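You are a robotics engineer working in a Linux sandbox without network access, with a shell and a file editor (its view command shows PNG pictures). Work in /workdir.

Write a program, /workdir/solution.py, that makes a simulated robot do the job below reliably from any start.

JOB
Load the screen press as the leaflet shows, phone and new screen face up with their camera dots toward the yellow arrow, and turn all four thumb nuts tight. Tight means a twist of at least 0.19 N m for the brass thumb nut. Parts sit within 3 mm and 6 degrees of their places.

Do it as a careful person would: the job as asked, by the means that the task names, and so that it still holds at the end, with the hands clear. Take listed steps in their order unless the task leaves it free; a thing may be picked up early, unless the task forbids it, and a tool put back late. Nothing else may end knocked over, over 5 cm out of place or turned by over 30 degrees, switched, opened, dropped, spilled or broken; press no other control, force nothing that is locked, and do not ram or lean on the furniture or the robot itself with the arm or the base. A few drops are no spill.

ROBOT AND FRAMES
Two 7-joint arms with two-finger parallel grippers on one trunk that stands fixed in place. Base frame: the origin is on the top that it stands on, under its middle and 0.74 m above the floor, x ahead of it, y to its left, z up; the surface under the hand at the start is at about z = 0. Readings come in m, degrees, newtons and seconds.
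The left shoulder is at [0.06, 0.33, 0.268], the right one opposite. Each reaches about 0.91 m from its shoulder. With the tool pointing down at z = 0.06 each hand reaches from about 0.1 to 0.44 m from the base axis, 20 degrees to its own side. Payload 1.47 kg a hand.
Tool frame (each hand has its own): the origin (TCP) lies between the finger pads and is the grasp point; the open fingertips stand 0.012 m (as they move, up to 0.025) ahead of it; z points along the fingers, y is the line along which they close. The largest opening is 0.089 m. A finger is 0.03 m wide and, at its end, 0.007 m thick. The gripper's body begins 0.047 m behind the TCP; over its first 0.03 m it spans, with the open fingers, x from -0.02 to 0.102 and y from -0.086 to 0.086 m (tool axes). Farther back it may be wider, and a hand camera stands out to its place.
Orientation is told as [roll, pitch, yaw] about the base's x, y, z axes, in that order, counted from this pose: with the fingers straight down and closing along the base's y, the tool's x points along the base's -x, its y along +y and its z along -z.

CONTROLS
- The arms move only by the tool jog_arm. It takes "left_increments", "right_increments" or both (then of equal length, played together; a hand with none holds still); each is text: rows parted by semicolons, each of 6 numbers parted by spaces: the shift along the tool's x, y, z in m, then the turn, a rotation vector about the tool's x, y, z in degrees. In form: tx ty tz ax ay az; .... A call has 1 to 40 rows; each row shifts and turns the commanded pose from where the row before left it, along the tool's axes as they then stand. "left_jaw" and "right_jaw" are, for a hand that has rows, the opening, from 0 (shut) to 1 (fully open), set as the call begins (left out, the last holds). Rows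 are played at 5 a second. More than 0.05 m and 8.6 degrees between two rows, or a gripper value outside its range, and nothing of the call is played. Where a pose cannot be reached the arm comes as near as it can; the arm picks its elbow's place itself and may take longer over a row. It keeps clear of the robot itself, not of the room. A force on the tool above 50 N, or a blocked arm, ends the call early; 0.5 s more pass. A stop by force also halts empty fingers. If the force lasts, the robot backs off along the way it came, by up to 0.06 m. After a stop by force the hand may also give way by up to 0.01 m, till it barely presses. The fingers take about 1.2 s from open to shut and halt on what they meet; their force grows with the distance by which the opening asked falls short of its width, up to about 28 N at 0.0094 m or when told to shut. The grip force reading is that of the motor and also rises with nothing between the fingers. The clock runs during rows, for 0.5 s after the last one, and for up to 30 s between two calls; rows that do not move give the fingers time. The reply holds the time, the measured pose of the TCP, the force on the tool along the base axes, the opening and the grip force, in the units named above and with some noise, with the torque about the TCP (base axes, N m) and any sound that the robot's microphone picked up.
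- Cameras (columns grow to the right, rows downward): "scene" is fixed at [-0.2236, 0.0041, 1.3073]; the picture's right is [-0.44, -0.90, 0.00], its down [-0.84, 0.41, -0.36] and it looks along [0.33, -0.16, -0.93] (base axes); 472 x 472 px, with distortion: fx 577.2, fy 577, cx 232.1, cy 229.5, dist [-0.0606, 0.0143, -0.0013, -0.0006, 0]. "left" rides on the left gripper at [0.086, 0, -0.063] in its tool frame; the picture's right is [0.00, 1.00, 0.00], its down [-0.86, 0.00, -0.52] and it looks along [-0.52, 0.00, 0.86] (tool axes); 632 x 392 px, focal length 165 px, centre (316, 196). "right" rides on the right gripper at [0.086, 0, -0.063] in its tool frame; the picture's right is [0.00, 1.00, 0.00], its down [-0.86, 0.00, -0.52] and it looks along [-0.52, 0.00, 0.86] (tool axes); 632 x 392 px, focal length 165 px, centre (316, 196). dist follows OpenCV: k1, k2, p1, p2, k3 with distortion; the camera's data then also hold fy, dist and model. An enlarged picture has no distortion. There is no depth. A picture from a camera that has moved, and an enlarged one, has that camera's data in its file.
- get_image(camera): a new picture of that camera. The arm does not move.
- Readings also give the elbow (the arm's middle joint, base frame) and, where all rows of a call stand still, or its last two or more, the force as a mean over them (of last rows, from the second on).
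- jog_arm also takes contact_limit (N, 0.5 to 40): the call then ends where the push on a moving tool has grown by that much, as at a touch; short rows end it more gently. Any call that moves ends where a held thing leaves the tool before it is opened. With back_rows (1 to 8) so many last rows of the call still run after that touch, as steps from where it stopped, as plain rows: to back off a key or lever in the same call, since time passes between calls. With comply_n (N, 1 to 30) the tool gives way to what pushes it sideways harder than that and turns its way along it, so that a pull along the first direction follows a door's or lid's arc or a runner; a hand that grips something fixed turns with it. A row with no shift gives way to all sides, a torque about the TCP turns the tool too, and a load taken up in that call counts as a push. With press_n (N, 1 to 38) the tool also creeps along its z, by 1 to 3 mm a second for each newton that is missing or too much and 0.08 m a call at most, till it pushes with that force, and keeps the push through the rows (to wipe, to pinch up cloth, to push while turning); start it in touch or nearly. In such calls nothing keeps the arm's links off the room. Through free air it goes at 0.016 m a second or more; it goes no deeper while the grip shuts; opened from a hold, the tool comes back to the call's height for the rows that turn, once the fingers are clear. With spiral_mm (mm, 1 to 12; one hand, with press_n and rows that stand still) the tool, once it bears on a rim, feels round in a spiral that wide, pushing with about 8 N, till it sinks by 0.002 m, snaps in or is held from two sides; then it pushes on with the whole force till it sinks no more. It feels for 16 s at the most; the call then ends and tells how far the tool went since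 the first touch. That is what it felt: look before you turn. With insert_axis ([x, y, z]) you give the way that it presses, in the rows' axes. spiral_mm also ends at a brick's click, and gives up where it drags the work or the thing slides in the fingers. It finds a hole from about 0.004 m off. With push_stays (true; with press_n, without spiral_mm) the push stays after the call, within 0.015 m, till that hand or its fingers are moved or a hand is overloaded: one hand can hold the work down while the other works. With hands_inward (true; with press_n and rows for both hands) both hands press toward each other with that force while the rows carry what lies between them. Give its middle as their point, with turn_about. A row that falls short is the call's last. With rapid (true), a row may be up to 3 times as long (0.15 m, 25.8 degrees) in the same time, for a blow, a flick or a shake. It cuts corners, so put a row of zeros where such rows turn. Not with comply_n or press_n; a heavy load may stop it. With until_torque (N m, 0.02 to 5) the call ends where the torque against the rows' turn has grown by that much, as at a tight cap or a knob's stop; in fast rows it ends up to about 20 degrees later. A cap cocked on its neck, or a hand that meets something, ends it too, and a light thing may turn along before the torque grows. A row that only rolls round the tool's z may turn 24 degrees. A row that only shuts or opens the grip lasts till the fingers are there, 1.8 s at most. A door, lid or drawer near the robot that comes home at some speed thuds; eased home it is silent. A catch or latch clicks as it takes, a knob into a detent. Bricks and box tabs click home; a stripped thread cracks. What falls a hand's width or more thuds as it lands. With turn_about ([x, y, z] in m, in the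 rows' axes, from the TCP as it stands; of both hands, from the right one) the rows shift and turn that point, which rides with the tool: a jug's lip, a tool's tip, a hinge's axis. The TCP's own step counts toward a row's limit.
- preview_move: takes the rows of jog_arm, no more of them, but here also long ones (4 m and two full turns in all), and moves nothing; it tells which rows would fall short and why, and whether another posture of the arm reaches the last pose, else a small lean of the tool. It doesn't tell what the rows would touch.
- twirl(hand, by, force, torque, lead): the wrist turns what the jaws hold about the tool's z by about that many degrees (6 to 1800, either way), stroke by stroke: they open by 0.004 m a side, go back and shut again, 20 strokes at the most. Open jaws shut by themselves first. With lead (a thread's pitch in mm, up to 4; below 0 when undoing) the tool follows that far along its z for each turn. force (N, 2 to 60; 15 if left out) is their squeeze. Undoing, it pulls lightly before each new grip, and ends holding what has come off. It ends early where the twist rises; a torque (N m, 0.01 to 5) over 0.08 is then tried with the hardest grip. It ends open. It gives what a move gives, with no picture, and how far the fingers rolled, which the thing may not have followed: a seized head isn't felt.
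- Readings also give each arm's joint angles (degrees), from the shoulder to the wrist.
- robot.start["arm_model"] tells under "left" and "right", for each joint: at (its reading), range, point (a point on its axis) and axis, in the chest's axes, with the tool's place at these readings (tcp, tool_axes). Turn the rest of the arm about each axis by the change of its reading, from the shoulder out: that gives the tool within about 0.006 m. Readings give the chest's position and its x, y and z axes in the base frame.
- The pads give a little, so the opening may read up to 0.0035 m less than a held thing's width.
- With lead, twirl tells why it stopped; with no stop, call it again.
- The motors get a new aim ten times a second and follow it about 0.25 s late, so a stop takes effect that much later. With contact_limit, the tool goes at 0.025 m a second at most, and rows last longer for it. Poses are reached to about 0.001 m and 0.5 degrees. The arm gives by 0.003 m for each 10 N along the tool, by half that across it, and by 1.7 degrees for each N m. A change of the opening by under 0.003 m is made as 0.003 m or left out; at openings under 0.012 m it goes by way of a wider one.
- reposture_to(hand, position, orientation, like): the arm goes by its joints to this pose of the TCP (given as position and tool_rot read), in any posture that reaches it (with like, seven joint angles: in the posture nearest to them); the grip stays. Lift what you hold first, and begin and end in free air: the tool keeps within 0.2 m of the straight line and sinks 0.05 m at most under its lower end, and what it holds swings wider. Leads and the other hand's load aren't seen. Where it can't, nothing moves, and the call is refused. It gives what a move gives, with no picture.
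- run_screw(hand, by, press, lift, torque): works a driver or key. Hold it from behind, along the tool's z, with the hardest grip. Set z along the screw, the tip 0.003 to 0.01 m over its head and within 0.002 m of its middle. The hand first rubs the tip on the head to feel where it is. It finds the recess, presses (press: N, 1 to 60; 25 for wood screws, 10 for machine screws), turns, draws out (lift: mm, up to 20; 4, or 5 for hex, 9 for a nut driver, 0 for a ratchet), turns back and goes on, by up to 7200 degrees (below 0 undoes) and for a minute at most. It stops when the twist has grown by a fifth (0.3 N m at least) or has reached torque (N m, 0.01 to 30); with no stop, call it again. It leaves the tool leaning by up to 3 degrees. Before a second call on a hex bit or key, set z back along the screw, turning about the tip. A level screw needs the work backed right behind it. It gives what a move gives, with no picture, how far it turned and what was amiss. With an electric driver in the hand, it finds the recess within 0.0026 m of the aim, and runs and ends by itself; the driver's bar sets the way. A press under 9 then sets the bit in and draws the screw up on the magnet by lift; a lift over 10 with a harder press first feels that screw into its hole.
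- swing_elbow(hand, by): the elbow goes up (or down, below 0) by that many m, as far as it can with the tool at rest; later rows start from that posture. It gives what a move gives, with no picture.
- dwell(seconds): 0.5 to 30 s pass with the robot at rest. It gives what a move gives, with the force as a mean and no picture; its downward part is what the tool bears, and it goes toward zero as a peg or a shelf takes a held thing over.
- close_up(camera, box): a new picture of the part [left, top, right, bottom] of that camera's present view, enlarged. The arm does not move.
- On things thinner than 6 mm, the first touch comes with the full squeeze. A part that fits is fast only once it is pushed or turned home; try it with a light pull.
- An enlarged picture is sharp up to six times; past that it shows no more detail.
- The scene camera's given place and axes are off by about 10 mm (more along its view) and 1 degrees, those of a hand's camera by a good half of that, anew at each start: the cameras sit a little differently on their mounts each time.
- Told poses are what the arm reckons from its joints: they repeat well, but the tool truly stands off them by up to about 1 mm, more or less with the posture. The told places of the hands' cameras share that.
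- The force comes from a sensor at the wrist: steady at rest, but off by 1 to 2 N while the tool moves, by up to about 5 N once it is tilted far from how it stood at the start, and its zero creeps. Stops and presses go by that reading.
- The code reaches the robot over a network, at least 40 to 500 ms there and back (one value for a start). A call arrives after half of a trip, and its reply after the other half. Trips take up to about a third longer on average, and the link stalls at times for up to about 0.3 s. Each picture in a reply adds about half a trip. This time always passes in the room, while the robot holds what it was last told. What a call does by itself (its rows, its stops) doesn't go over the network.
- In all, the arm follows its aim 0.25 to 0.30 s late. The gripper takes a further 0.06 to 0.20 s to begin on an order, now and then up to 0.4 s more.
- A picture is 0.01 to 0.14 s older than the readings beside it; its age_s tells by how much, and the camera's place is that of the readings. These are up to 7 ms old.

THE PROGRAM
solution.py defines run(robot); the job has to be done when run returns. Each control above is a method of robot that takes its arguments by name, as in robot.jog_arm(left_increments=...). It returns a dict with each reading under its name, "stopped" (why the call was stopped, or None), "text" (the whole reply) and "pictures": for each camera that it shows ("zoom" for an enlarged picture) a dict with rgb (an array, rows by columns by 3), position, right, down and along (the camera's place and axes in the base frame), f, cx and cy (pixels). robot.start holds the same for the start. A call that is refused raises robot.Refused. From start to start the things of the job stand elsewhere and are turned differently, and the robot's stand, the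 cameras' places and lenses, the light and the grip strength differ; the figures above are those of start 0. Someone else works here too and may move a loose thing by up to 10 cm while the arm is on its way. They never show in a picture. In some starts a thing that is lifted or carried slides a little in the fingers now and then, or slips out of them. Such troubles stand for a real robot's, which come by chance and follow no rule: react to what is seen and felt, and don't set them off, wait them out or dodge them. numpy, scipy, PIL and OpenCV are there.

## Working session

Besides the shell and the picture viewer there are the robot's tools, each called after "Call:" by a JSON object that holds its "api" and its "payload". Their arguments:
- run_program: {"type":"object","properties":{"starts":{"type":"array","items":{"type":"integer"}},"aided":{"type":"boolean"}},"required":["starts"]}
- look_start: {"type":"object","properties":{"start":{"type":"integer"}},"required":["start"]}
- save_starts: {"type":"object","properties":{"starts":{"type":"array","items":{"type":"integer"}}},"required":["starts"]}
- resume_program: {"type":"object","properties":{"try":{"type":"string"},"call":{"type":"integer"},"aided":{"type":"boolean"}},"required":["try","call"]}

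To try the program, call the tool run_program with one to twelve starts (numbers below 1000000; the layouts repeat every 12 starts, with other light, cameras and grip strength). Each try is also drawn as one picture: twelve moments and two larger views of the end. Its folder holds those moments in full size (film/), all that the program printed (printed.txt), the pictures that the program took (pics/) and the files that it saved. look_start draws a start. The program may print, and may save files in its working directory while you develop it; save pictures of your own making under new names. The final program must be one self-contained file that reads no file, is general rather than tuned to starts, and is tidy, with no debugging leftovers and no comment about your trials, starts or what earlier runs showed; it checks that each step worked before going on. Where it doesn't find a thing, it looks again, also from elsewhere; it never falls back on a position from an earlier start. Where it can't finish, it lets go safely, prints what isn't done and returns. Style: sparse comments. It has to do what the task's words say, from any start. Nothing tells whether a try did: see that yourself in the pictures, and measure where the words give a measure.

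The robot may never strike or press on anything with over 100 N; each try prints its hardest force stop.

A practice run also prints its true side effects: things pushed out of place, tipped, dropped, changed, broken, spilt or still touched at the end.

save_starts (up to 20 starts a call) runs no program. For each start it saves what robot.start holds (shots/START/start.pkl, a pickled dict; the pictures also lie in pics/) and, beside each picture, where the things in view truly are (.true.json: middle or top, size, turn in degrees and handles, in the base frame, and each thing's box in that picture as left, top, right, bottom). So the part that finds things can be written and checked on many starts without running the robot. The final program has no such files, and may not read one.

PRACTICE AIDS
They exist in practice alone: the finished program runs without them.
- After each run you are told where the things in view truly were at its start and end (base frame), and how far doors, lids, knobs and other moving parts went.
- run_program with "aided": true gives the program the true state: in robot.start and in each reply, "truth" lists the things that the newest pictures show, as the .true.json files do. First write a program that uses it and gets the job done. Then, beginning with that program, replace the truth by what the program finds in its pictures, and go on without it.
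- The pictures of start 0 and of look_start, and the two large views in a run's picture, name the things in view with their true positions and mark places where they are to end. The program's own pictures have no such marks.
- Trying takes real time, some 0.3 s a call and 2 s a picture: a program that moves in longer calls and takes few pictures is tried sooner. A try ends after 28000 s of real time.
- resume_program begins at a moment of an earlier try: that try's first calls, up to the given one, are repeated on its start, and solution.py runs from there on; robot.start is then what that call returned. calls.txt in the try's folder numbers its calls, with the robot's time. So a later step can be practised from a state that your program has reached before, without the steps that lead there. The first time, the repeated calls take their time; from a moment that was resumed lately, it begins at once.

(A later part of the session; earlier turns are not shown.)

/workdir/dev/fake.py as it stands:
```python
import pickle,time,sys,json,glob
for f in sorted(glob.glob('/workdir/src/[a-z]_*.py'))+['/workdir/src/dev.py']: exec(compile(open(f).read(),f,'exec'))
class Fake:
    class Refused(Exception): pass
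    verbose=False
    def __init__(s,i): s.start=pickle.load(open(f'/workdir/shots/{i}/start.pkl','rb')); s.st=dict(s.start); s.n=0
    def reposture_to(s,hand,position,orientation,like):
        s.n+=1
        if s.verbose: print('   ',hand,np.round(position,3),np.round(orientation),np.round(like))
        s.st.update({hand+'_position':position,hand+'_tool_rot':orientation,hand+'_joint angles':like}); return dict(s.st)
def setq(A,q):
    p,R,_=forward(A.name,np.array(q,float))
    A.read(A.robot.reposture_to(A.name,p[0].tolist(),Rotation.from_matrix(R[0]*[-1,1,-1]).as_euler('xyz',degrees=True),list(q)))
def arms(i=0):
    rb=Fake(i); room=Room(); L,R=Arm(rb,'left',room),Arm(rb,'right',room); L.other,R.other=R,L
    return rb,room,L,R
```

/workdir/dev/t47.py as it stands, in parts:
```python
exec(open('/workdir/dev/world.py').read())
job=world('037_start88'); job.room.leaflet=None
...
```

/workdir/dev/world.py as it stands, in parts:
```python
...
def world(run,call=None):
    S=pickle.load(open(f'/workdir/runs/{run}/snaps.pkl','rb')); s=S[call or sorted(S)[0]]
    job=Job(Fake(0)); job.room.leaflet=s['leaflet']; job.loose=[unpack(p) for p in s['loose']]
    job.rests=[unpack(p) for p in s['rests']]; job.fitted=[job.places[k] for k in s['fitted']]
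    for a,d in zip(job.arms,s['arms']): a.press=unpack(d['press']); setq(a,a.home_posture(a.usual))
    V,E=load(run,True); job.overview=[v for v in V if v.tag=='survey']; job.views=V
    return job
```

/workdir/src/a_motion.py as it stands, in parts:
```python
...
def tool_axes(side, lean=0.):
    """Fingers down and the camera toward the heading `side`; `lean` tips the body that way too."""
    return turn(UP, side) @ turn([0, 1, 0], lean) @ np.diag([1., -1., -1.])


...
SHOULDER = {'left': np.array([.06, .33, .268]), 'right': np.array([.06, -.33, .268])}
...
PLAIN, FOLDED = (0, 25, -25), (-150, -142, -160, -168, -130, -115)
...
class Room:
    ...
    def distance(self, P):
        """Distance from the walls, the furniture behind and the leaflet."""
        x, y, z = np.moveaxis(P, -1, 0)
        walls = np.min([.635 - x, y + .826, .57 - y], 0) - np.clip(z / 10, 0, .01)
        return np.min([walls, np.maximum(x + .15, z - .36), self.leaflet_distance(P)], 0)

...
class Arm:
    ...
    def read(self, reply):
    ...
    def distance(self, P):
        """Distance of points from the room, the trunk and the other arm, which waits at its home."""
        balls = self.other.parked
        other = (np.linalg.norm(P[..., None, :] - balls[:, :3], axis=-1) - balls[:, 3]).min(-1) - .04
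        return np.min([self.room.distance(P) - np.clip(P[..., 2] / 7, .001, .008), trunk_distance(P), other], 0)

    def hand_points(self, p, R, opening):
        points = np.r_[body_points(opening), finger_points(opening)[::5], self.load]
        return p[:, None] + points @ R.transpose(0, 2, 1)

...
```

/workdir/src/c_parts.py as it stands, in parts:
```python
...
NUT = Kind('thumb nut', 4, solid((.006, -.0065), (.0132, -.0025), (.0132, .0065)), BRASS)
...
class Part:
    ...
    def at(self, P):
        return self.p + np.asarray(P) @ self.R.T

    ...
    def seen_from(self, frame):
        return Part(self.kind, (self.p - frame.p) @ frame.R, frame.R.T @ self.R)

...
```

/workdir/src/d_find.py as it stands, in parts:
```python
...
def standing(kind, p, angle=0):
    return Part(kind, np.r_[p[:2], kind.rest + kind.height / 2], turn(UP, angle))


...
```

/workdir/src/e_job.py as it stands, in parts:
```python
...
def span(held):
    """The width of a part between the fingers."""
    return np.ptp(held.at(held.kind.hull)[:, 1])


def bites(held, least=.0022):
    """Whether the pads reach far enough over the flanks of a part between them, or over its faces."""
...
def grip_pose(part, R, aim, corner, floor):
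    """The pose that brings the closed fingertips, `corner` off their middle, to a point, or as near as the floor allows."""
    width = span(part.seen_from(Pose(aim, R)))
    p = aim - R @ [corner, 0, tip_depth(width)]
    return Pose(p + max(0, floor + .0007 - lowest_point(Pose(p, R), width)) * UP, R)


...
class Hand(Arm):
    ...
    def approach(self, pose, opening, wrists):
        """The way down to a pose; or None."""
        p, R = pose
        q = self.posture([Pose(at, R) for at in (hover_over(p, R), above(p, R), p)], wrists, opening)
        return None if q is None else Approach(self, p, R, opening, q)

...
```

```bash
cd /workdir && ls runs/046_start304 runs/046_start304/film | head -40; tail -30 runs/046_start304/calls.txt | cut -c1-220; grep -l "" shots/*/pics/*.true.json 2>/dev/null | head -3; ls shots | tr '\n' ' '
```

```text
runs/046_start304:
calls.txt
film
film.png
pics
printed.txt
solution.py

runs/046_start304/film:
00_0s.png
01_56s.png
02_98s.png
03_166s.png
04_268s.png
05_378s.png
06_578s.png
07_751s.png
08_926s.png
09_1180s.png
10_1432s.png
11_1732s.png
847 1695.7 s preview_move
848 1699.8 s jog_arm
849 1704.2 s reposture_to
850 1704.4 s preview_move
851 1709.3 s jog_arm
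852 1709.5 s close_up
853 1709.8 s preview_move
854 1711.9 s jog_arm
855 1712.1 s close_up
856 1712.8 s preview_move
857 1715.8 s jog_arm
858 1720.5 s reposture_to
859 1720.7 s preview_move
860 1720.9 s preview_move
861 1721.1 s preview_move
862 1721.6 s preview_move
863 1721.8 s preview_move
864 1722.0 s preview_move
865 1722.3 s preview_move
866 1725.4 s jog_arm
867 1725.6 s close_up
868 1726.0 s preview_move
869 1726.2 s preview_move
870 1726.5 s preview_move
871 1726.7 s preview_move
872 1730.4 s jog_arm
873 1731.5 s reposture_to
874 1731.7 s preview_move
875 1732.0 s preview_move
876 1732.2 s preview_move
shots/0/pics/000_left.true.json
shots/0/pics/000_right.true.json
shots/0/pics/000_scene.true.json
0 1 10 11 2 3 4 5 6 7 8 9 
```

View /workdir/runs/046_start304/film.png

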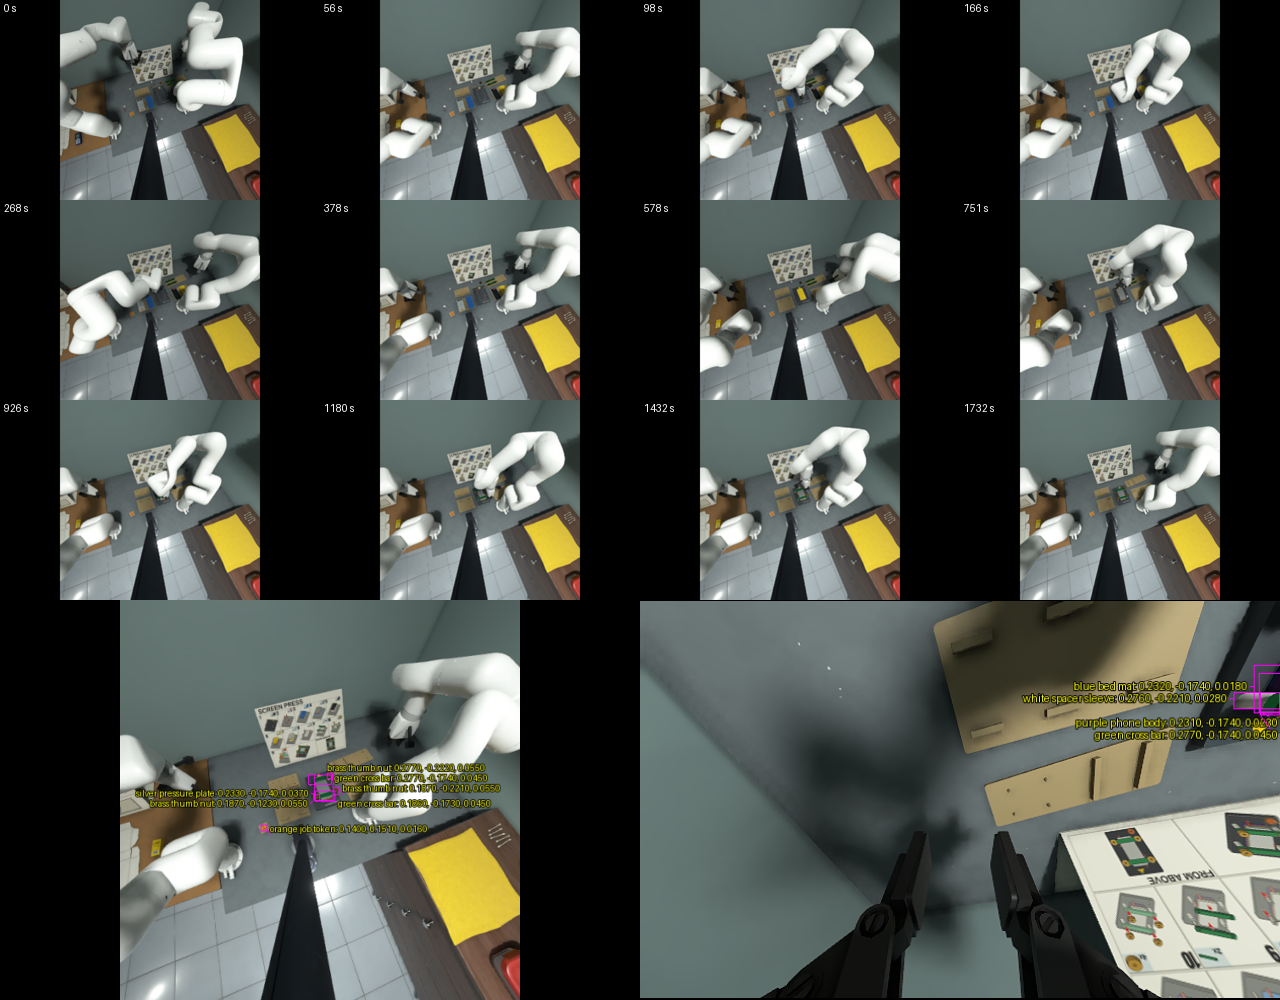

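```bash
cd /workdir && for r in runs/*_start{4,88,100,112,136,208,220,232,244}; do [ -f $r/log.txt ] && { echo == $r; grep -E '^(thumb nut|over thumb|search thumb)' $r/log.txt | cut -c1-230 | head -14; }; done; cat shots/4/pics/*.true.json | python -c "
import sys,re
s=sys.stdin.read()
print(len(s)); print(re.findall(r'brass thumb nut.{0,120}',s.replace('\n',''))[:8])"; cat runs/046_start304/printed.txt | head; ls runs/046_start304/pics | wc -l
```

```text
== runs/037_start88
thumb nut [ 0.437 -0.572  0.011] [0. 0. 1.] 0.89 try 1 call 887
thumb nut [ 0.079 -0.504  0.006] [0. 0. 1.] 0.94 try 1 call 951
thumb nut [ 0.04  -0.409  0.006] [0. 0. 1.] 0.85 try 1 call 1017
thumb nut [ 0.04  -0.409  0.006] [0. 0. 1.] 0.85 try 2 call 1017
thumb nut [ 0.04  -0.409  0.006] [0. 0. 1.] 0.85 try 3 call 1017
thumb nut [ 0.371 -0.216  0.006] [0. 0. 1.] 0.86 try 1 call 1017
search thumb nut [ 0.271 -0.144  0.132] 3 call 1050 [(array([ 0.3164, -0.1617,  0.0225]), array([0., 0., 1.]), np.float64(0.74), True), (array([ 0.3164, -0.1617,  0.0225]), array([0., 0., 1.]), np.float64(0.74), True), (array([ 0.
over thumb nut [ 0.316 -0.162  0.022] 3 call 1059 [(array([ 0.3165, -0.1618,  0.0225]), array([0., 0., 1.]), np.float64(0.67), True), (array([ 0.3165, -0.1618,  0.0225]), array([0., 0., 1.]), np.float64(0.66), True), (array([ 0.31
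thumb nut [ 0.316 -0.162  0.022] [0. 0. 1.] 0.67 try 1 call 1059
thumb nut [ 0.04  -0.409  0.006] [0. 0. 1.] 0.85 try 4 call 1113
thumb nut [ 0.04  -0.409  0.006] [0. 0. 1.] 0.85 try 5 call 1113
thumb nut [ 0.04  -0.409  0.006] [0. 0. 1.] 0.85 try 6 call 1113
search thumb nut [ 0.271 -0.144  0.132] 3 call 1140 [(array([ 0.2763, -0.2216,  0.0562]), array([0., 0., 1.]), np.float64(0.6), False), (array([ 0.2763, -0.2216,  0.0563]), array([0., 0., 1.]), np.float64(0.59), False), (array([ 0
search thumb nut [ 0.19 -0.13  0.  ] 3 call 1149 [(array([ 0.1865, -0.124 ,  0.0562]), array([0., 0., 1.]), np.float64(0.68), False), (array([ 0.1865, -0.124 ,  0.0562]), array([0., 0., 1.]), np.float64(0.68), False), (array([ 0.1
== runs/044_start100
thumb nut [ 0.438 -0.572  0.011] [0. 0. 1.] 0.88 try 1 call 723
thumb nut [ 0.081 -0.503  0.007] [0. 0. 1.] 0.93 try 1 call 791
thumb nut [ 0.041 -0.409  0.006] [0. 0. 1.] 0.88 try 1 call 853
over thumb nut [ 0.32  -0.56   0.006] 3 call 896 [(array([ 0.3186, -0.5608,  0.0065]), array([0., 0., 1.]), np.float64(0.86), True, ''), (array([ 0.3186, -0.5608,  0.0065]), array([0., 0., 1.]), np.float64(0.86), True, ''), (array
thumb nut [ 0.319 -0.561  0.006] [0. 0. 1.] 0.86 try 1 call 896
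thumb nut [ 0.371 -0.216  0.005] [0. 0. 1.] 0.78 try 1 call 958
== runs/044_start112
thumb nut [ 0.436 -0.569  0.011] [0. 0. 1.] 0.9 try 1 call 676
thumb nut [ 0.078 -0.502  0.006] [0. 0. 1.] 0.94 try 1 call 740
over thumb nut [ 0.08  -0.502  0.006] 3 call 760 []
search thumb nut [ 0.08  -0.502  0.006] 3 call 770 [(array([ 0.0783, -0.4138,  0.0051]), array([-0.09, -0.14,  0.99]), np.float64(0.57), True, ''), (array([ 0.0779, -0.4149,  0.0065]), array([0., 0., 1.]), np.float64(0.56), True, 
over thumb nut [ 0.078 -0.414  0.005] 2 call 776 [(array([ 0.0781, -0.4157,  0.0195]), array([-0.,  0., -1.]), np.float64(0.66), True, ''), (array([ 0.0781, -0.4157,  0.0195]), array([ 0., -0., -1.]), np.float64(0.65), True, ''), 
thumb nut [ 0.078 -0.416  0.019] [-0.  0. -1.] 0.66 try 2 call 776
over thumb nut [ 0.078 -0.416  0.019] 2 call 802 [(array([ 0.0776, -0.4154,  0.0195]), array([ 0.,  0., -1.]), np.float64(0.73), True, ''), (array([ 0.0776, -0.4154,  0.0195]), array([-0.,  0., -1.]), np.float64(0.73), True, ''), 
thumb nut [ 0.038 -0.407  0.007] [0. 0. 1.] 0.93 try 1 call 802
thumb nut [ 0.038 -0.407  0.007] [0. 0. 1.] 0.93 try 2 call 802
thumb nut [ 0.038 -0.407  0.007] [0. 0. 1.] 0.93 try 3 call 802
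over thumb nut [ 0.32  -0.56   0.006] 3 call 835 [(array([ 0.3194, -0.5603,  0.0065]), array([0., 0., 1.]), np.float64(0.78), True, ''), (array([ 0.3195, -0.5603,  0.0065]), array([0., 0., 1.]), np.float64(0.77), True, ''), (array
thumb nut [ 0.319 -0.56   0.007] [0. 0. 1.] 0.78 try 1 call 835
thumb nut [ 0.371 -0.216  0.005] [0. 0. 1.] 0.65 try 1 call 903
thumb nut [ 0.078 -0.415  0.02 ] [ 0.  0. -1.] 0.73 try 4 call 964
== runs/044_start136
thumb nut [ 0.438 -0.572  0.012] [0. 0. 1.] 0.85 try 1 call 668
thumb nut [ 0.081 -0.504  0.006] [0. 0. 1.] 0.94 try 1 call 733
thumb nut [ 0.371 -0.216  0.006] [0. 0. 1.] 0.69 try 1 call 794
search thumb nut [ 0.28 -0.54  0.18] 3 call 879 []
search thumb nut [ 0.19 -0.51  0.  ] 3 call 888 [(array([ 0.0433, -0.4101,  0.0086]), array([0., 0., 1.]), np.float64(0.43), True, '')]
over thumb nut [ 0.043 -0.41   0.009] 0 call 897 []
search thumb nut [ 0.38 -0.51  0.  ] 3 call 906 []
search thumb nut [ 0.19 -0.7   0.  ] 3 call 915 []
search thumb nut [ 0.38 -0.7   0.  ] 3 call 924 []
search thumb nut [ 0.19 -0.32  0.  ] 3 call 942 [(array([ 0.2775, -0.2219,  0.0543]), array([0., 0., 1.]), np.float64(0.58), False, ''), (array([ 0.2775, -0.2219,  0.0542]), array([0., 0., 1.]), np.float64(0.57), False, ''), (arra
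search thumb nut [ 0.38 -0.32  0.  ] 3 call 951 [(array([ 0.2779, -0.2214,  0.0554]), array([0., 0., 1.]), np.float64(0.48), False, ''), (array([ 0.278 , -0.2214,  0.0555]), array([0., 0., 1.]), np.float64(0.48), False, ''), (arra
search thumb nut [ 0.   -0.51  0.  ] 3 call 961 [(array([ 0.0405, -0.4126,  0.015 ]), array([ 0.28,  0.81, -0.52]), np.float64(0.67), True, ''), (array([ 0.0407, -0.4126,  0.015 ]), array([ 0.23,  0.81, -0.54]), np.float64(0.65), 
over thumb nut [ 0.041 -0.413  0.015] 1 call 979 [(array([ 0.0415, -0.4089,  0.0195]), array([ 0.,  0., -1.]), np.float64(0.94), True, ''), (array([ 0.0415, -0.4089,  0.0195]), array([-0., -0., -1.]), np.float64(0.93), True, ''), 
thumb nut [ 0.042 -0.409  0.019] [ 0.  0. -1.] 0.94 try 1 call 979
== runs/039_start208
thumb nut [ 0.438 -0.574  0.011] [0. 0. 1.] 0.89 try 1 call 932
thumb nut [ 0.08  -0.505  0.006] [0. 0. 1.] 0.93 try 1 call 971
over thumb nut [ 0.3   -0.54   0.006] 3 call 1040 [(array([ 0.301 , -0.5408,  0.0065]), array([0., 0., 1.]), np.float64(0.84), True, ''), (array([ 0.301 , -0.5408,  0.0065]), array([0., 0., 1.]), np.float64(0.84), True, ''), (arra
thumb nut [ 0.301 -0.541  0.007] [0. 0. 1.] 0.84 try 1 call 1040
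thumb nut [ 0.042 -0.411  0.006] [0. 0. 1.] 0.87 try 1 call 1077
thumb nut [ 0.04  -0.41   0.006] [0. 0. 1.] 0.7 try 2 call 1094
thumb nut [ 0.04  -0.41   0.007] [0. 0. 1.] 0.73 try 3 call 1105
over thumb nut [ 0.3   -0.54   0.006] 3 call 1139 [(array([ 0.3032, -0.5402,  0.0065]), array([0., 0., 1.]), np.float64(0.78), True, ''), (array([ 0.3032, -0.5402,  0.0065]), array([0., 0., 1.]), np.float64(0.78), True, ''), (arra
thumb nut [ 0.303 -0.54   0.006] [0. 0. 1.] 0.78 try 1 call 1139
thumb nut [ 0.372 -0.216  0.006] [0. 0. 1.] 0.57 try 1 call 1170
search thumb nut [ 0.296 -0.135  0.137] 3 call 1206 [(array([ 0.3483, -0.1516,  0.0115]), array([-0.,  0., -1.]), np.float64(0.7), True, ''), (array([ 0.3483, -0.1517,  0.0115]), array([ 0.,  0., -1.]), np.float64(0.7), True, ''),
over thumb nut [ 0.348 -0.152  0.012] 3 call 1215 [(array([ 0.3499, -0.1517,  0.0065]), array([-0.,  0., -1.]), np.float64(0.63), True, ''), (array([ 0.3499, -0.1517,  0.0065]), array([-0., -0., -1.]), np.float64(0.62), True, ''),
thumb nut [ 0.35  -0.152  0.007] [-0.  0. -1.] 0.63 try 1 call 1215
over thumb nut [ 0.3   -0.54   0.006] 3 call 1246 [(array([ 0.3006, -0.5397,  0.0065]), array([ 0., -0., -1.]), np.float64(0.81), True, ''), (array([ 0.3006, -0.5397,  0.0065]), array([-0., -0., -1.]), np.float64(0.8), True, ''), 
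== runs/040_start220
thumb nut [ 0.436 -0.571  0.011] [0. 0. 1.] 0.9 try 1 call 1381
search thumb nut [ 0.373 -0.316  0.132] 3 call 1413 [(array([ 0.3708, -0.2176,  0.0115]), array([0., 0., 1.]), np.float64(0.85), False, ''), (array([ 0.3708, -0.2176,  0.0115]), array([0., 0., 1.]), np.float64(0.84), False, ''), (
over thumb nut [ 0.4   -0.403  0.009] 3 call 1422 [(array([ 0.4004, -0.4036,  0.0065]), array([0., 0., 1.]), np.float64(0.83), True, ''), (array([ 0.4004, -0.4036,  0.0065]), array([0., 0., 1.]), np.float64(0.83), True, ''), (arra
thumb nut [ 0.079 -0.502  0.007] [0. 0. 1.] 0.9 try 1 call 1422
thumb nut [ 0.038 -0.407  0.006] [0. 0. 1.] 0.89 try 1 call 1458
thumb nut [ 0.04  -0.409  0.007] [0. 0. 1.] 0.77 try 2 call 1472
thumb nut [ 0.04  -0.409  0.006] [0. 0. 1.] 0.75 try 3 call 1483
== runs/045_start232
thumb nut [ 0.436 -0.572  0.011] [0. 0. 1.] 0.89 try 1 call 1108
thumb nut [ 0.078 -0.503  0.005] [0. 0. 1.] 0.84 try 1 call 1172
thumb nut [ 0.039 -0.409  0.006] [0. 0. 1.] 0.88 try 1 call 1235
search thumb nut [ 0.259 -0.601  0.125] 3 call 1277 [(array([ 0.0938, -0.6573,  0.0065]), array([0., 0., 1.]), np.float64(0.61), True, ''), (array([ 0.0939, -0.6573,  0.0065]), array([0., 0., 1.]), np.float64(0.6), True, ''), (arr
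over thumb nut [ 0.094 -0.657  0.006] 3 call 1286 [(array([ 0.0938, -0.6573,  0.0065]), array([0., 0., 1.]), np.float64(0.68), True, ''), (array([ 0.0938, -0.6573,  0.0065]), array([0., 0., 1.]), np.float64(0.68), True, ''), (arra
thumb nut [ 0.094 -0.657  0.007] [0. 0. 1.] 0.68 try 1 call 1286
thumb nut [ 0.371 -0.216  0.005] [0. 0. 1.] 0.76 try 1 call 1350
== runs/045_start244
thumb nut [ 0.438 -0.573  0.011] [0. 0. 1.] 0.9 try 1 call 984
thumb nut [ 0.08  -0.504  0.006] [0. 0. 1.] 0.92 try 1 call 1050
thumb nut [ 0.041 -0.409  0.006] [0. 0. 1.] 0.87 try 1 call 1117
over thumb nut [ 0.32  -0.56   0.006] 3 call 1160 [(array([ 0.3173, -0.5615,  0.0065]), array([0., 0., 1.]), np.float64(0.84), True, ''), (array([ 0.3173, -0.5615,  0.0065]), array([0., 0., 1.]), np.float64(0.84), True, ''), (arra
thumb nut [ 0.317 -0.562  0.006] [0. 0. 1.] 0.84 try 1 call 1160
thumb nut [ 0.372 -0.215  0.006] [0. 0. 1.] 0.85 try 1 call 1222
8200
[]
Stopped: there is no way to grip the thumb nut. Not done: 1 x thumb nut, 1 x job token.
284
```

```bash
cd /workdir && cat dev/world.py dev/ed.py dev/data.py | head -150; ls dev; awk '$1>=690' runs/046_start304/calls.txt | awk '{printf "%s:%s ", $1, substr($4,1,4)}'; ls runs/046_start304/pics | tail -30
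```

```text
exec(open('/workdir/dev/data.py').read())
def world(run,call=None):
    S=pickle.load(open(f'/workdir/runs/{run}/snaps.pkl','rb')); s=S[call or sorted(S)[0]]
    job=Job(Fake(0)); job.room.leaflet=s['leaflet']; job.loose=[unpack(p) for p in s['loose']]
    job.rests=[unpack(p) for p in s['rests']]; job.fitted=[job.places[k] for k in s['fitted']]
    for a,d in zip(job.arms,s['arms']): a.press=unpack(d['press']); setq(a,a.home_posture(a.usual))
    V,E=load(run,True); job.overview=[v for v in V if v.tag=='survey']; job.views=V
    return job
A,B,C,D,J=['/workdir/src/'+x+'.py' for x in 'a_motion b_camera c_parts d_find e_job'.split()]
def sub(f,a,b,n=1):
    s=open(f).read(); assert s.count(a)>=1,(f,a); open(f,'w').write(s.replace(a,b) if n==0 else s.replace(a,b,n))
def between(f,a,b,new):
    s=open(f).read(); i=s.index(a); j=s.index(b,i) if b else len(s); open(f,'w').write(s[:i]+new+s[j:])
exec(open('/workdir/dev/fake.py').read())
from PIL import Image
def keep(v): pass
def load(run, cal=False):
    d=glob.glob(f'/workdir/runs/{run}')[0] if glob.glob(f'/workdir/runs/{run}') else glob.glob(f'/workdir/runs/*_start{run}')[-1]
    K=pickle.load(open(d+'/views.pkl','rb'))
    eyes={n:types.SimpleNamespace(offset=np.zeros(6),gains=np.ones(3,np.float32),arm=types.SimpleNamespace(name=n),axes=None,place=None) for n in ('left','right')}
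    V=[]
    for k in K:
        e=eyes[k['arm']]; e.arm.p,e.arm.R,e.arm.opening=k['tool']
        if cal: e.offset=K[[i for i,j in enumerate(K) if j['arm']==k['arm']][-1]]['offset']
        p,R=k['told']; e.axes=e.arm.R.T@R; e.place=(p-e.arm.p)@e.arm.R
        v=View(dict(rgb=cv2.imdecode(np.frombuffer(k['rgb'],np.uint8),1),f=k['f'],cx=k['centre'][0]+.5,cy=k['centre'][1]+.5,position=p,right=R[:,0],down=R[:,1],along=R[:,2]),e)
        v.call,v.held=k['call'],k.get('held'); v.tag,v.truth,v.n,v.arm,v.q=k['tag'],k['truth'],k['n'],k['arm'],k['q']; V.append(v)
    for n in eyes:
        S=[v for v in V if v.arm==n and v.tag=="survey"]
        if S: balance(eyes[n],S[:4])
    return V,eyes
def board(ims,name,cols=2,scale=1,labels=None):
    ims=[np.ascontiguousarray(np.clip(i,0,255).astype(np.uint8)) for i in ims]
    ims=[cv2.cvtColor(i,cv2.COLOR_GRAY2RGB) if i.ndim==2 else i for i in ims]
    if scale!=1: ims=[cv2.resize(i,None,fx=scale,fy=scale,interpolation=cv2.INTER_AREA if scale<1 else cv2.INTER_CUBIC) for i in ims]
    h=max(i.shape[0] for i in ims); w=max(i.shape[1] for i in ims)
    W=np.zeros((h*((len(ims)+cols-1)//cols),w*cols,3),np.uint8)
    for k,i in enumerate(ims):
        if labels: cv2.putText(i,str(labels[k]),(3,12),0,.4,(255,255,0),1)
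        W[h*(k//cols):h*(k//cols)+i.shape[0],w*(k%cols):w*(k%cols)+i.shape[1]]=i
    Image.fromarray(W).save('/workdir/v/'+name+'.png')
def overlay(v,part,margin=.006,size=200,cols=((0,255,0),)):
    parts=part if isinstance(part,list) else [part]
    uv=v.pixel(parts[0].at(parts[0].kind.hull)); c=(uv.min(0)+uv.max(0))/2; r=np.ptp(uv,axis=0).max()/2+margin/v.grain(parts[0].p); k=size/2/r
    M=np.array([[k,0,size/2-k*c[0]],[0,k,size/2-k*c[1]]]); im=cv2.warpAffine(v.rgb,M,(size,size),flags=cv2.INTER_CUBIC)
    im=(255*(im/255.)**.7).astype(np.uint8)
    for part,col in zip(parts,cols):
        for P,t in part.edges():
            pts,_=outline(v,part.at(P),48)
            for q in v.pixel(pts)@M[:,:2].T+M[:,2]: cv2.circle(im,tuple((q*16).astype(int)),10,col,-1,cv2.LINE_AA,4)
    return im
def loadc(s):
    V,eyes=load(f'01[23]_start{s}'); C=pickle.load(open('/workdir/dev/cal.pkl','rb'))
    for n in eyes: eyes[n].offset=C[s,n][0]
    for v in V: v.correct()
    return V,{n:Part(PRESS,*C[s,n][1:]) for n in eyes}
BY={'mat':MAT,'body':PHONE,'screen':SCREEN,'pad':PAD,'plate':PLATE,'bar':BAR,'peg':PEG,'sleeve':SLEEVE,'nut':NUT,'token':TOKEN}
def true_part(t):
    k=BY[t['name'].split()[-1]]
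    return Part(k,np.r_[t['centre'][:2],t['foot_top_z'][0]+k.height/2],turn(UP,t['yaw']+90*(t['size'][1]>.1)))
def ortho(v,part,z,hx,hy,cell):
    X,Y=np.meshgrid(np.arange(-hx,hx,cell),np.arange(hy,-hy,-cell)); uv=v.pixel(part.at(np.dstack([X,Y,0*X+z]))).astype(np.float32)
    return cv2.remap(v.rgb,uv,None,cv2.INTER_CUBIC)
def visits(V):
    for a,b in zip(V,V[1:]):
        if a.tag.startswith('hover') and b.tag.startswith('near'):
            T=[t for t in a.truth if t['name']==a.tag[6:]]
            t=min(T,key=lambda t:np.linalg.norm(t['centre']-a.tool[0]),default=None)
            if t and np.linalg.norm((t['centre']-a.tool[0])[:2])<.004: yield a,b,true_part(t)
import re
def presses(run):
    out={}
    for l in open(f'/workdir/runs/{run}/log.txt'):
        if l.startswith('calibrated'):
            b=re.findall(r'\[([^\]]*)\]',l); p=np.array(b[2].split(),float); yaw=float(l.split(']')[3].split()[0]); out[l.split()[1]]=Part(PRESS,p,turn(UP,yaw))
    return out
after.py
all.pkl
cal.pkl
cases.py
collect.py
data.py
droponly.py
drops.py
e1.py
e2.py
e3.py
ed.py
endtruth.py
ex_cam.py
ex_kin.py
ex_lib.py
fake.py
flip.py
held.py
last.py
leaf.pkl
lg.py
lower.py
mild.py
mont.py
multi.py
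nat.py
off0left.npy
off0r.npy
off0right.npy
pics.py
probe.py
sag.py
seq.py
seqv.py
sheets.pkl
sheets.py
show.py
sil.py
state.py
t1.py
t10.py
t11.py
t12.py
t13.py
t14.py
t15.py
t16.py
t17.py
t18.py
t19.py
t2.py
t20.py
t21.py
t22.py
t23.py
t24.py
t25.py
t26.py
t27.py
t28.py
t3.py
t30.py
t31.py
t32.py
t33.py
t34.py
t35.py
t36.py
t37.py
t38.py
t39.py
t4.py
t40.py
t41.py
t42.py
t43.py
t44.py
t45.py
t46.py
t47.py
t48.py
t49.py
t5.py
t50.py
t51.py
t52.py
t53.py
t54.py
t55.py
t56.py
t57.py
t58.py
t59.py
t6.py
t60.py
t61.py
t62.py
t63.py
t64.py
t65.py
t7.py
t8.py
t9.py
takes.py
trace.py
world.py
690:jog_ 691:clos 692:jog_ 693:jog_ 694:jog_ 695:jog_ 696:twir 697:jog_ 698:jog_ 699:jog_ 700:jog_ 701:jog_ 702:jog_ 703:twir 704:jog_ 705:jog_ 706:jog_ 707:jog_ 708:twir 709:jog_ 710:jog_ 711:clos 712:prev 713:jog_ 714:clos 715:prev 716:jog_ 717:clos 718:prev 719:jog_ 720:clos 721:prev 722:jog_ 723:jog_ 724:clos 725:jog_ 726:jog_ 727:jog_ 728:jog_ 729:jog_ 730:jog_ 731:jog_ 732:jog_ 733:prev 734:jog_ 735:clos 736:jog_ 737:jog_ 738:jog_ 739:jog_ 740:jog_ 741:jog_ 742:jog_ 743:jog_ 744:jog_ 745:jog_ 746:jog_ 747:clos 748:jog_ 749:prev 750:jog_ 751:clos 752:clos 753:prev 754:jog_ 755:clos 756:prev 757:jog_ 758:clos 759:prev 760:jog_ 761:jog_ 762:jog_ 763:jog_ 764:jog_ 765:jog_ 766:jog_ 767:twir 768:jog_ 769:jog_ 770:jog_ 771:jog_ 772:jog_ 773:jog_ 774:twir 775:jog_ 776:jog_ 777:jog_ 778:jog_ 779:twir 780:jog_ 781:jog_ 782:clos 783:prev 784:jog_ 785:clos 786:prev 787:jog_ 788:clos 789:prev 790:jog_ 791:jog_ 792:clos 793:jog_ 794:jog_ 795:jog_ 796:jog_ 797:jog_ 798:jog_ 799:jog_ 800:prev 801:jog_ 802:clos 803:jog_ 804:jog_ 805:jog_ 806:jog_ 807:jog_ 808:jog_ 809:jog_ 810:jog_ 811:jog_ 812:jog_ 813:jog_ 814:clos 815:prev 816:jog_ 817:clos 818:jog_ 819:prev 820:jog_ 821:clos 822:clos 823:jog_ 824:jog_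 825:jog_ 826:jog_ 827:jog_ 828:jog_ 829:twir 830:jog_ 831:jog_ 832:jog_ 833:jog_ 834:jog_ 835:jog_ 836:twir 837:jog_ 838:jog_ 839:jog_ 840:jog_ 841:jog_ 842:jog_ 843:twir 844:jog_ 845:jog_ 846:clos 847:prev 848:jog_ 849:repo 850:prev 851:jog_ 852:clos 853:prev 854:jog_ 855:clos 856:prev 857:jog_ 858:repo 859:prev 860:prev 861:prev 862:prev 863:prev 864:prev 865:prev 866:jog_ 867:clos 868:prev 869:prev 870:prev 871:prev 872:jog_ 873:repo 874:prev 875:prev 876:prev 819_zoom.json
819_zoom.png
822_zoom.json
822_zoom.png
848_zoom.json
848_zoom.png
851_zoom.json
851_zoom.png
854_zoom.json
854_zoom.png
858_zoom.json
858_zoom.png
868_zoom.json
868_zoom.png
880_zoom.json
880_zoom.png
883_zoom.json
883_zoom.png
888_zoom.json
888_zoom.png
889_zoom.json
889_zoom.png
915_zoom.json
915_zoom.png
921_zoom.json
921_zoom.png
924_zoom.json
924_zoom.png
936_zoom.json
936_zoom.png
```

```bash
cd /workdir && for s in 100; do grep -n -A28 -E '^thumb nut \[ 0.041 -0.409' runs/044_start$s/log.txt | cut -c1-260; done; echo; grep -n -A24 -E '^thumb nut \[ 0.038 -0.407  0.007\] .* try 1' runs/044_start112/log.txt | cut -c1-260; echo;  grep -n -A24 -E '^thumb nut \[ 0.039 -0.409' runs/045_start232/log.txt | cut -c1-260
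```

```text
199:thumb nut [ 0.041 -0.409  0.006] [0. 0. 1.] 0.88 try 1 call 853
200-  seen right [ 0.0414 -0.4094  0.0063] [ 0.8 -0.6 -0.2] 0.75 2 1
201-  near [ 75.  53. -14.] [-0.5 -0.   0.7] 0.71 [-0.3  0.2 -0.3] 0.69 [-28.  29. -71. 152.  22.  79. 157.]
202-  aside right [ 0.32  -0.56   0.006] [0. 0. 1.] [-150.  -28.   48.] [ 0.1  0.4 -0.4] [-0.1 -0.1  0.2] call 882
203-over thumb nut [ 0.32  -0.56   0.006] 3 call 896 [(array([ 0.3186, -0.5608,  0.0065]), array([0., 0., 1.]), np.float64(0.86), True, ''), (array([ 0.3186, -0.5608,  0.0065]), array([0., 0., 1.]), np.float64(0.86), True, ''), (array([ 0.3186, -0.5608,  0.006
204-thumb nut [ 0.319 -0.561  0.006] [0. 0. 1.] 0.86 try 1 call 896
205-  seen right [ 0.3187 -0.5612  0.0066] [ 0.1 -0.4  0.1] 0.82 2 1
206-  near [180.   0.   0.] [-0.2  0.4  0.4] 0.88 [ 0.   0.2 -0. ] 0.8 [  83.  -47. -105.  128.  121.  -56.   16.]
207-   mark 0 [0.4 0. ] 0.95
208-   lower True [-0.6  0.8  7.1] [-0.   2.5 -0.1]
209-   spiral [-0.9  1.1 -1.2] [-2.   1.6  5.7]  it sank and bears again, or i
210-  seated -80 [156. -29. -80. 148. 137. -46.  11.]
211-  check thumb nut [ 0.5 -0.2 -0.3] 0.1 0.83 True
212-   mark 1 [1.2 0.4] 0.8
213-   twirl -40 [-1.   0.3 -3.1] [160.  -8. -95. 145. 164. -36. 120.] ['fingers rolled: 1080.0', 'strokes: 7'] 1661.4 1080.0
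214-   twirl -40 [-0.8  0.7 -4.1] [160. -10. -95. 144. 163. -36. 121.] ['fingers rolled: 1080.0', 'strokes: 7'] 1734.1 1080.0
215-   twirl -40 [ 0.  -0.3  0.5] [160. -50. -79. 152. 120. -60.  21.] ['fingers rolled: 21.0', 'strokes: 2', 'stopped: the twist at the wrist rose to the torque asked for'] 1756.5 21.0
216-  check thumb nut [-0.1  0.1 -0.2] 0.3 0.56 True
217-thumb nut [ 0.371 -0.216  0.005] [0. 0. 1.] 0.78 try 1 call 958
218-  seen right [ 0.3722 -0.2162  0.0069] [ 1.  -0.4  2.2] 0.64 2 1
219-  near [-30.  -0.   0.] [ 0.7 -0.4  0.6] 0.84 [ 0.   0.  -0.2] 0.68 [139. -62. -95. 134. 108. -68. -62.]
220-   mark 1 [2.  0.8] 0.69
221-   mark 0 [4.  2.8] 0.18
222-PRESS [ 0.2324 -0.173   0.016 ] 0.3 0.93 2
223-   lower True [ 0.2 -0.3  8.8] [0.  0.  0.1]
224-   spiral [-1.5  0.4  0.2] [-0.9 -0.   5.3]  it sank and bears again, or i
225-  seated -180 [ 161.  -25. -104.  134.  145.  -45.   81.]
226-  check thumb nut [-0.3 -0.4  0.1] 0.9 0.76 True
227-   mark 1 [ 2.  -1.2] 0.7

190:thumb nut [ 0.038 -0.407  0.007] [0. 0. 1.] 0.93 try 1 call 802
191-TROUBLE there is no way to grip the thumb nut
192-thumb nut [ 0.038 -0.407  0.007] [0. 0. 1.] 0.93 try 2 call 802
193-TROUBLE there is no way to grip the thumb nut
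194-thumb nut [ 0.038 -0.407  0.007] [0. 0. 1.] 0.93 try 3 call 802
195-  aside right [ 0.32  -0.56   0.006] [0. 0. 1.] [-120.  -54.   31.] [ 0.2 -0.5  0.3] [ 0.8  1.1 -0.3] call 821
196-over thumb nut [ 0.32  -0.56   0.006] 3 call 835 [(array([ 0.3194, -0.5603,  0.0065]), array([0., 0., 1.]), np.float64(0.78), True, ''), (array([ 0.3195, -0.5603,  0.0065]), array([0., 0., 1.]), np.float64(0.77), True, ''), (array([ 0.3194, -0.5603,  0.006
197-thumb nut [ 0.319 -0.56   0.007] [0. 0. 1.] 0.78 try 1 call 835
198-  seen right [ 0.3195 -0.5606  0.0066] [ 0.  -0.3  0.1] 0.82 2 1
199-  near [180.   0.   0.] [-0.1 -0.   0. ] 0.9 [ 0.   0.  -0.1] 0.84 [  83.  -47. -105.  128.  121.  -55.   15.]
200-   mark 1 [2.4 0.4] 0.7
201-   mark 0 [0. 0.] 0.66
202-   lower True [0.1 0.  8.4] [-0.8  0.9 -0.1]
203-   spiral [-0.4  0.2 -0.8] [-1.3  0.9  5.7]  it sank and bears again, or i
204-  seated -110 [124. -33. -79. 149. 134. -48.  11.]
205-  check thumb nut [ 0.  -0.3  0. ] 2.3 0.69 True
206-   mark 1 [2.8 0. ] 0.66
207-   mark 0 [0. 0.] 0.45
208-PRESS [ 0.231  -0.1733  0.016 ] 0.2 0.92 2
209-   twirl -80 [-0.8  0.4 -2.2] [126.  -6. -95. 144. 170. -35. 120.] ['fingers rolled: 1080.0', 'strokes: 7'] 1706.6 1080.0
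210-   twirl -80 [-0.7  0.7 -2.6] [125. -20. -86. 146. 148. -40.  99.] ['fingers rolled: 1047.0', 'strokes: 8', 'stopped: the twist at the wrist rose to the torque asked for'] 1790.9 1047.0
211-  check thumb nut [-0.1  0.4 -0.3] 1.4 0.42 True
212-thumb nut [ 0.371 -0.216  0.005] [0. 0. 1.] 0.65 try 1 call 903
213-  seen right [ 0.37   -0.2162  0.0061] [-1.  -0.6  0.6] 0.84 2 1
214-  near [-135.   -0.   -0.] [ 0.1 -0.2  0.6] 0.89 [ 0.1 -0.   0.3] 0.83 [ 141.  -50. -100.  133.  116.  -58.   38.]

312:thumb nut [ 0.039 -0.409  0.006] [0. 0. 1.] 0.88 try 1 call 1235
313-  seen right [ 0.0395 -0.4101  0.0064] [ 0.1 -1.3 -0. ] 0.76 2 1
314-  near [105.  53.  14.] [0.5 0.  0.5] 0.6 [ 0.3  0.3 -0.5] 0.68 [  18.  -30. -107.  153.  -29.   82. -159.]
315-DROP thumb nut [ 0.211 -0.595  0.125] call 1262
316-SOUND 1263 heard: thud
317-TROUBLE forced drop
318-LOST thumb nut [ 0.259  -0.6013  0.1247]
319-search thumb nut [ 0.259 -0.601  0.125] 3 call 1277 [(array([ 0.0938, -0.6573,  0.0065]), array([0., 0., 1.]), np.float64(0.61), True, ''), (array([ 0.0939, -0.6573,  0.0065]), array([0., 0., 1.]), np.float64(0.6), True, ''), (array([ 0.0959, -0.6563,  0.0
320-  truth []
321-over thumb nut [ 0.094 -0.657  0.006] 3 call 1286 [(array([ 0.0938, -0.6573,  0.0065]), array([0., 0., 1.]), np.float64(0.68), True, ''), (array([ 0.0938, -0.6573,  0.0065]), array([0., 0., 1.]), np.float64(0.68), True, ''), (array([ 0.0938, -0.6573,  0.00
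322-  truth []
323-thumb nut [ 0.094 -0.657  0.007] [0. 0. 1.] 0.68 try 1 call 1286
324-  seen right [ 0.0936 -0.6575  0.0066] [-0.2 -0.2  0.1] 0.86 2 1
325-  near [135.   0.  -0.] [-0.5  0.3  0.3] 0.94 [-0.   0.  -0.2] 0.86 [  40.  -41. -106.  132.  126.  -50.   15.]
326-   mark 0 [0.  0.4] 0.94
327-   lower True [ 0.6 -0.  -0.5] [1.2 1.6 0.5]
328-  seated -80 [153. -21. -81. 147. 147. -42.  -2.]
329-  check thumb nut [-0.1  0.1 -0.2] 0.2 0.76 True
330-   mark 1 [ 0.4 -0.8] 0.72
331-   twirl 0.27 -40 [ 0.5  0.5 -2.8] [159. -10. -95. 144. 164. -36. 118.] ['fingers rolled: 1080.0', 'strokes: 7'] 2841.4 [-0.11 -0.15 -0.02]
332-   twirl 0.27 -40 [ 0.7 -0.  -4.6] [162.  -9. -96. 145. 163. -36. 120.] ['fingers rolled: 1080.0', 'strokes: 7'] 2916.4 [-0.11 -0.11 -0.02]
333-   twirl 0.27 -40 [ 1.   0.3 -0.6] [162. -52. -79. 152. 118. -62.   7.] ['fingers rolled: 10.0', 'strokes: 2', 'stopped: the twist at the wrist rose to the torque asked for'] 2939.7 [-0.11 -0.13 -0.03]
334-  check thumb nut [-0.1 -0.   0.1] 0.3 0.51 True
335-thumb nut [ 0.371 -0.216  0.005] [0. 0. 1.] 0.76 try 1 call 1350
336-  seen right [ 0.3709 -0.2163  0.0065] [-0.3 -0.6  2. ] 0.85 2 1
```

```bash
cd /workdir && cat dev/fake.py && cat > dev/t70.py <<'E'
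exec(open('/workdir/dev/world.py').read())
job=world('044_start100')
job.loose=[p for p in job.loose if np.linalg.norm(p.p[:2]-[.04,-.409])>.02]
arm=job.right
for xy in ([.041,-.409],[.038,-.407],[.040,-.411]):
    part=standing(NUT,np.array(xy)); print(xy, np.hypot(*(part.p-SHOULDER['right'])[:2]).round(4))
    for wr,nm in ((PLAIN,'P'),(FOLDED,'F')):
      print(nm,'     ',' '.join('%4d'%s for s in range(30,150,5)))
      for lean in (-20,-30,-36,-42,-48,-55,-62,-68):
        row=[]
        for side in range(30,150,5):
            R=tool_axes(side,lean); corner=.012*np.clip(lean/35,-1,1)
            pose=grip_pose(part,R,part.at([0,0,.005-NUT.height/2]),corner,0)
            held=part.seen_from(pose); op=span(held)+.008
            if not bites(held): row.append('   b'); continue
            P=arm.hand_points(pose.p[None],pose.R[None],op)[0]
            g=arm.distance(P[P[:,2]>-1]).min()
            w=arm.approach(pose,op,wr)
            row.append('%4.0f'%(g*1e3) if w else ('   t' if g<=0 else '   k'))
        print('%4d  '%lean,' '.join(row))
E
python dev/t70.py
```

```text
import pickle,time,sys,json,glob
for f in sorted(glob.glob('/workdir/src/[a-z]_*.py'))+['/workdir/src/dev.py']: exec(compile(open(f).read(),f,'exec'))
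class Fake:
    class Refused(Exception): pass
    verbose=False
    def __init__(s,i): s.start=pickle.load(open(f'/workdir/shots/{i}/start.pkl','rb')); s.st=dict(s.start); s.n=0
    def reposture_to(s,hand,position,orientation,like):
        s.n+=1
        if s.verbose: print('   ',hand,np.round(position,3),np.round(orientation),np.round(like))
        s.st.update({hand+'_position':position,hand+'_tool_rot':orientation,hand+'_joint angles':like}); return dict(s.st)
def setq(A,q):
    p,R,_=forward(A.name,np.array(q,float))
    A.read(A.robot.reposture_to(A.name,p[0].tolist(),Rotation.from_matrix(R[0]*[-1,1,-1]).as_euler('xyz',degrees=True),list(q)))
def arms(i=0):
    rb=Fake(i); room=Room(); L,R=Arm(rb,'left',room),Arm(rb,'right',room); L.other,R.other=R,L
    return rb,room,L,R
[0.041, -0.409] 0.0813
P         30   35   40   45   50   55   60   65   70   75   80   85   90   95  100  105  110  115  120  125  130  135  140  145
 -20      t    t    t    t    t    t    t    t    t    t    t    t    t    t    t    t    t    t    t    t    t    t    t    t
 -30      t    t    t    t    t    t    t    t    t    t    t    t    t    t    t    t    t    t    t    t    t    t    t    t
 -36      t    t    t    t    t    t    t    t    t    t    t    t    t    t    t    t    t    t    t    t    t    t    t    t
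 -42      t    t    t    t    t    t    t    t    t    t    t    t    t    t    t    t    t    t    t    t    t    t    t    t
 -48      t    t    t    t    t    t    t    t    t    t    1    3    k    k    k    t    t    t    t    t    t    t    t    t
 -55      t    t    t    t    t    t    t    t    t    2    4    6    6    6    4    k    k    t    t    t    t    t    t    t
 -62      t    t    t    t    t    t    t    t    3    4    4    4    4    4    4    3    2    1    k    t    t    t    t    t
 -68      t    t    t    t    t    t    k    k    k    k    k    k    k    k    k    k    k    k    k    k    k    t    t    t
F         30   35   40   45   50   55   60   65   70   75   80   85   90   95  100  105  110  115  120  125  130  135  140  145
 -20      t    t    t    t    t    t    t    t    t    t    t    t    t    t    t    t    t    t    t    t    t    t    t    t
 -30      t    t    t    t    t    t    t    t    t    t    t    t    t    t    t    t    t    t    t    t    t    t    t    t
 -36      t    t    t    t    t    t    t    t    t    t    t    t    t    t    t    t    t    t    t    t    t    t    t    t
 -42      t    t    t    t    t    t    t    t    t    t    t    t    t    t    t    t    t    t    t    t    t    t    t    t
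 -48      t    t    t    t    t    t    t    t    t    t    1    3    k    k    k    t    t    t    t    t    t    t    t    t
 -55      t    t    t    t    t    t    t    t    t    k    k    k    k    k    k    k    k    t    t    t    t    t    t    t
 -62      t    t    t    t    t    t    t    t    k    k    k    k    k    k    k    k    k    k    k    t    t    t    t    t
 -68      t    t    t    t    t    t    k    k    k    k    k    k    k    k    k    k    k    k    k    k    k    t    t    t
[0.038, -0.407] 0.0801
P         30   35   40   45   50   55   60   65   70   75   80   85   90   95  100  105  110  115  120  125  130  135  140  145
 -20      t    t    t    t    t    t    t    t    t    t    t    t    t    t    t    t    t    t    t    t    t    t    t    t
 -30      t    t    t    t    t    t    t    t    t    t    t    t    t    t    t    t    t    t    t    t    t    t    t    t
 -36      t    t    t    t    t    t    t    t    t    t    t    t    t    t    t    t    t    t    t    t    t    t    t    t
 -42      t    t    t    t    t    t    t    t    t    t    t    t    t    t    t    t    t    t    t    t    t    t    t    t
 -48      t    t    t    t    t    t    t    t    t    t    1    k    k    k    t    t    t    t    t    t    t    t    t    t
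 -55      t    t    t    t    t    t    t    t    t    2    4    6    6    4    k    k    t    t    t    t    t    t    t    t
 -62      t    t    t    t    t    t    t    0    3    4    4    4    4    4    3    2    1    k    k    t    t    t    t    t
 -68      t    t    t    t    t    t    k    k    k    k    k    k    k    k    k    k    k    k    k    k    t    t    t    t
F         30   35   40   45   50   55   60   65   70   75   80   85   90   95  100  105  110  115  120  125  130  135  140  145
 -20      t    t    t    t    t    t    t    t    t    t    t    t    t    t    t    t    t    t    t    t    t    t    t    t
 -30      t    t    t    t    t    t    t    t    t    t    t    t    t    t    t    t    t    t    t    t    t    t    t    t
 -36      t    t    t    t    t    t    t    t    t    t    t    t    t    t    t    t    t    t    t    t    t    t    t    t
 -42      t    t    t    t    t    t    t    t    t    t    t    t    t    t    t    t    t    t    t    t    t    t    t    t
 -48      t    t    t    t    t    t    t    t    t    t    1    k    k    k    t    t    t    t    t    t    t    t    t    t
 -55      t    t    t    t    t    t    t    t    t    k    k    k    k    k    k    k    t    t    t    t    t    t    t    t
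 -62      t    t    t    t    t    t    t    k    k    k    k    k    k    k    k    k    k    k    k    t    t    t    t    t
 -68      t    t    t    t    t    t    k    k    k    k    k    k    k    k    k    k    k    k    k    k    t    t    t    t
[0.04, -0.411] 0.0834
P         30   35   40   45   50   55   60   65   70   75   80   85   90   95  100  105  110  115  120  125  130  135  140  145
 -20      t    t    t    t    t    t    t    t    t    t    t    t    t    t    t    t    t    t    t    t    t    t    t    t
 -30      t    t    t    t    t    t    t    t    t    t    t    t    t    t    t    t    t    t    t    t    t    t    t    t
 -36      t    t    t    t    t    t    t    t    t    t    t    t    t    t    t    t    t    t    t    t    t    t    t    t
 -42      t    t    t    t    t    t    t    t    t    t    0    t    t    t    t    t    t    t    t    t    t    t    t    t
 -48      t    t    t    t    t    t    t    t    t    0    3    6    7    6    k    k    t    t    t    t    t    t    t    t
 -55      t    t    t    t    t    t    t    t    1    4    6    6    6    6    6    4    k    t    t    t    t    t    t    t
 -62      t    t    t    t    t    t    t    2    4    4    4    4    4    4    4    4    3    2    1    k    t    t    t    t
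 -68      t    t    t    t    t    k    k    k    k    k    k    k    k    k    k    k    k    k    k    k    k    t    t    t
F         30   35   40   45   50   55   60   65   70   75   80   85   90   95  100  105  110  115  120  125  130  135  140  145
 -20      t    t    t    t    t    t    t    t    t    t    t    t    t    t    t    t    t    t    t    t    t    t    t    t
 -30      t    t    t    t    t    t    t    t    t    t    t    t    t    t    t    t    t    t    t    t    t    t    t    t
 -36      t    t    t    t    t    t    t    t    t    t    t    t    t    t    t    t    t    t    t    t    t    t    t    t
 -42      t    t    t    t    t    t    t    t    t    t    0    t    t    t    t    t    t    t    t    t    t    t    t    t
 -48      t    t    t    t    t    t    t    t    t    0    3    6    7    6    k    k    t    t    t    t    t    t    t    t
 -55      t    t    t    t    t    t    t    t    k    k    k    k    k    k    k    k    k    t    t    t    t    t    t    t
 -62      t    t    t    t    t    t    t    k    k    k    k    k    k    k    k    k    k    k    k    k    t    t    t    t
 -68      t    t    t    t    t    k    k    k    k    k    k    k    k    k    k    k    k    k    k    k    k    t    t    t
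```

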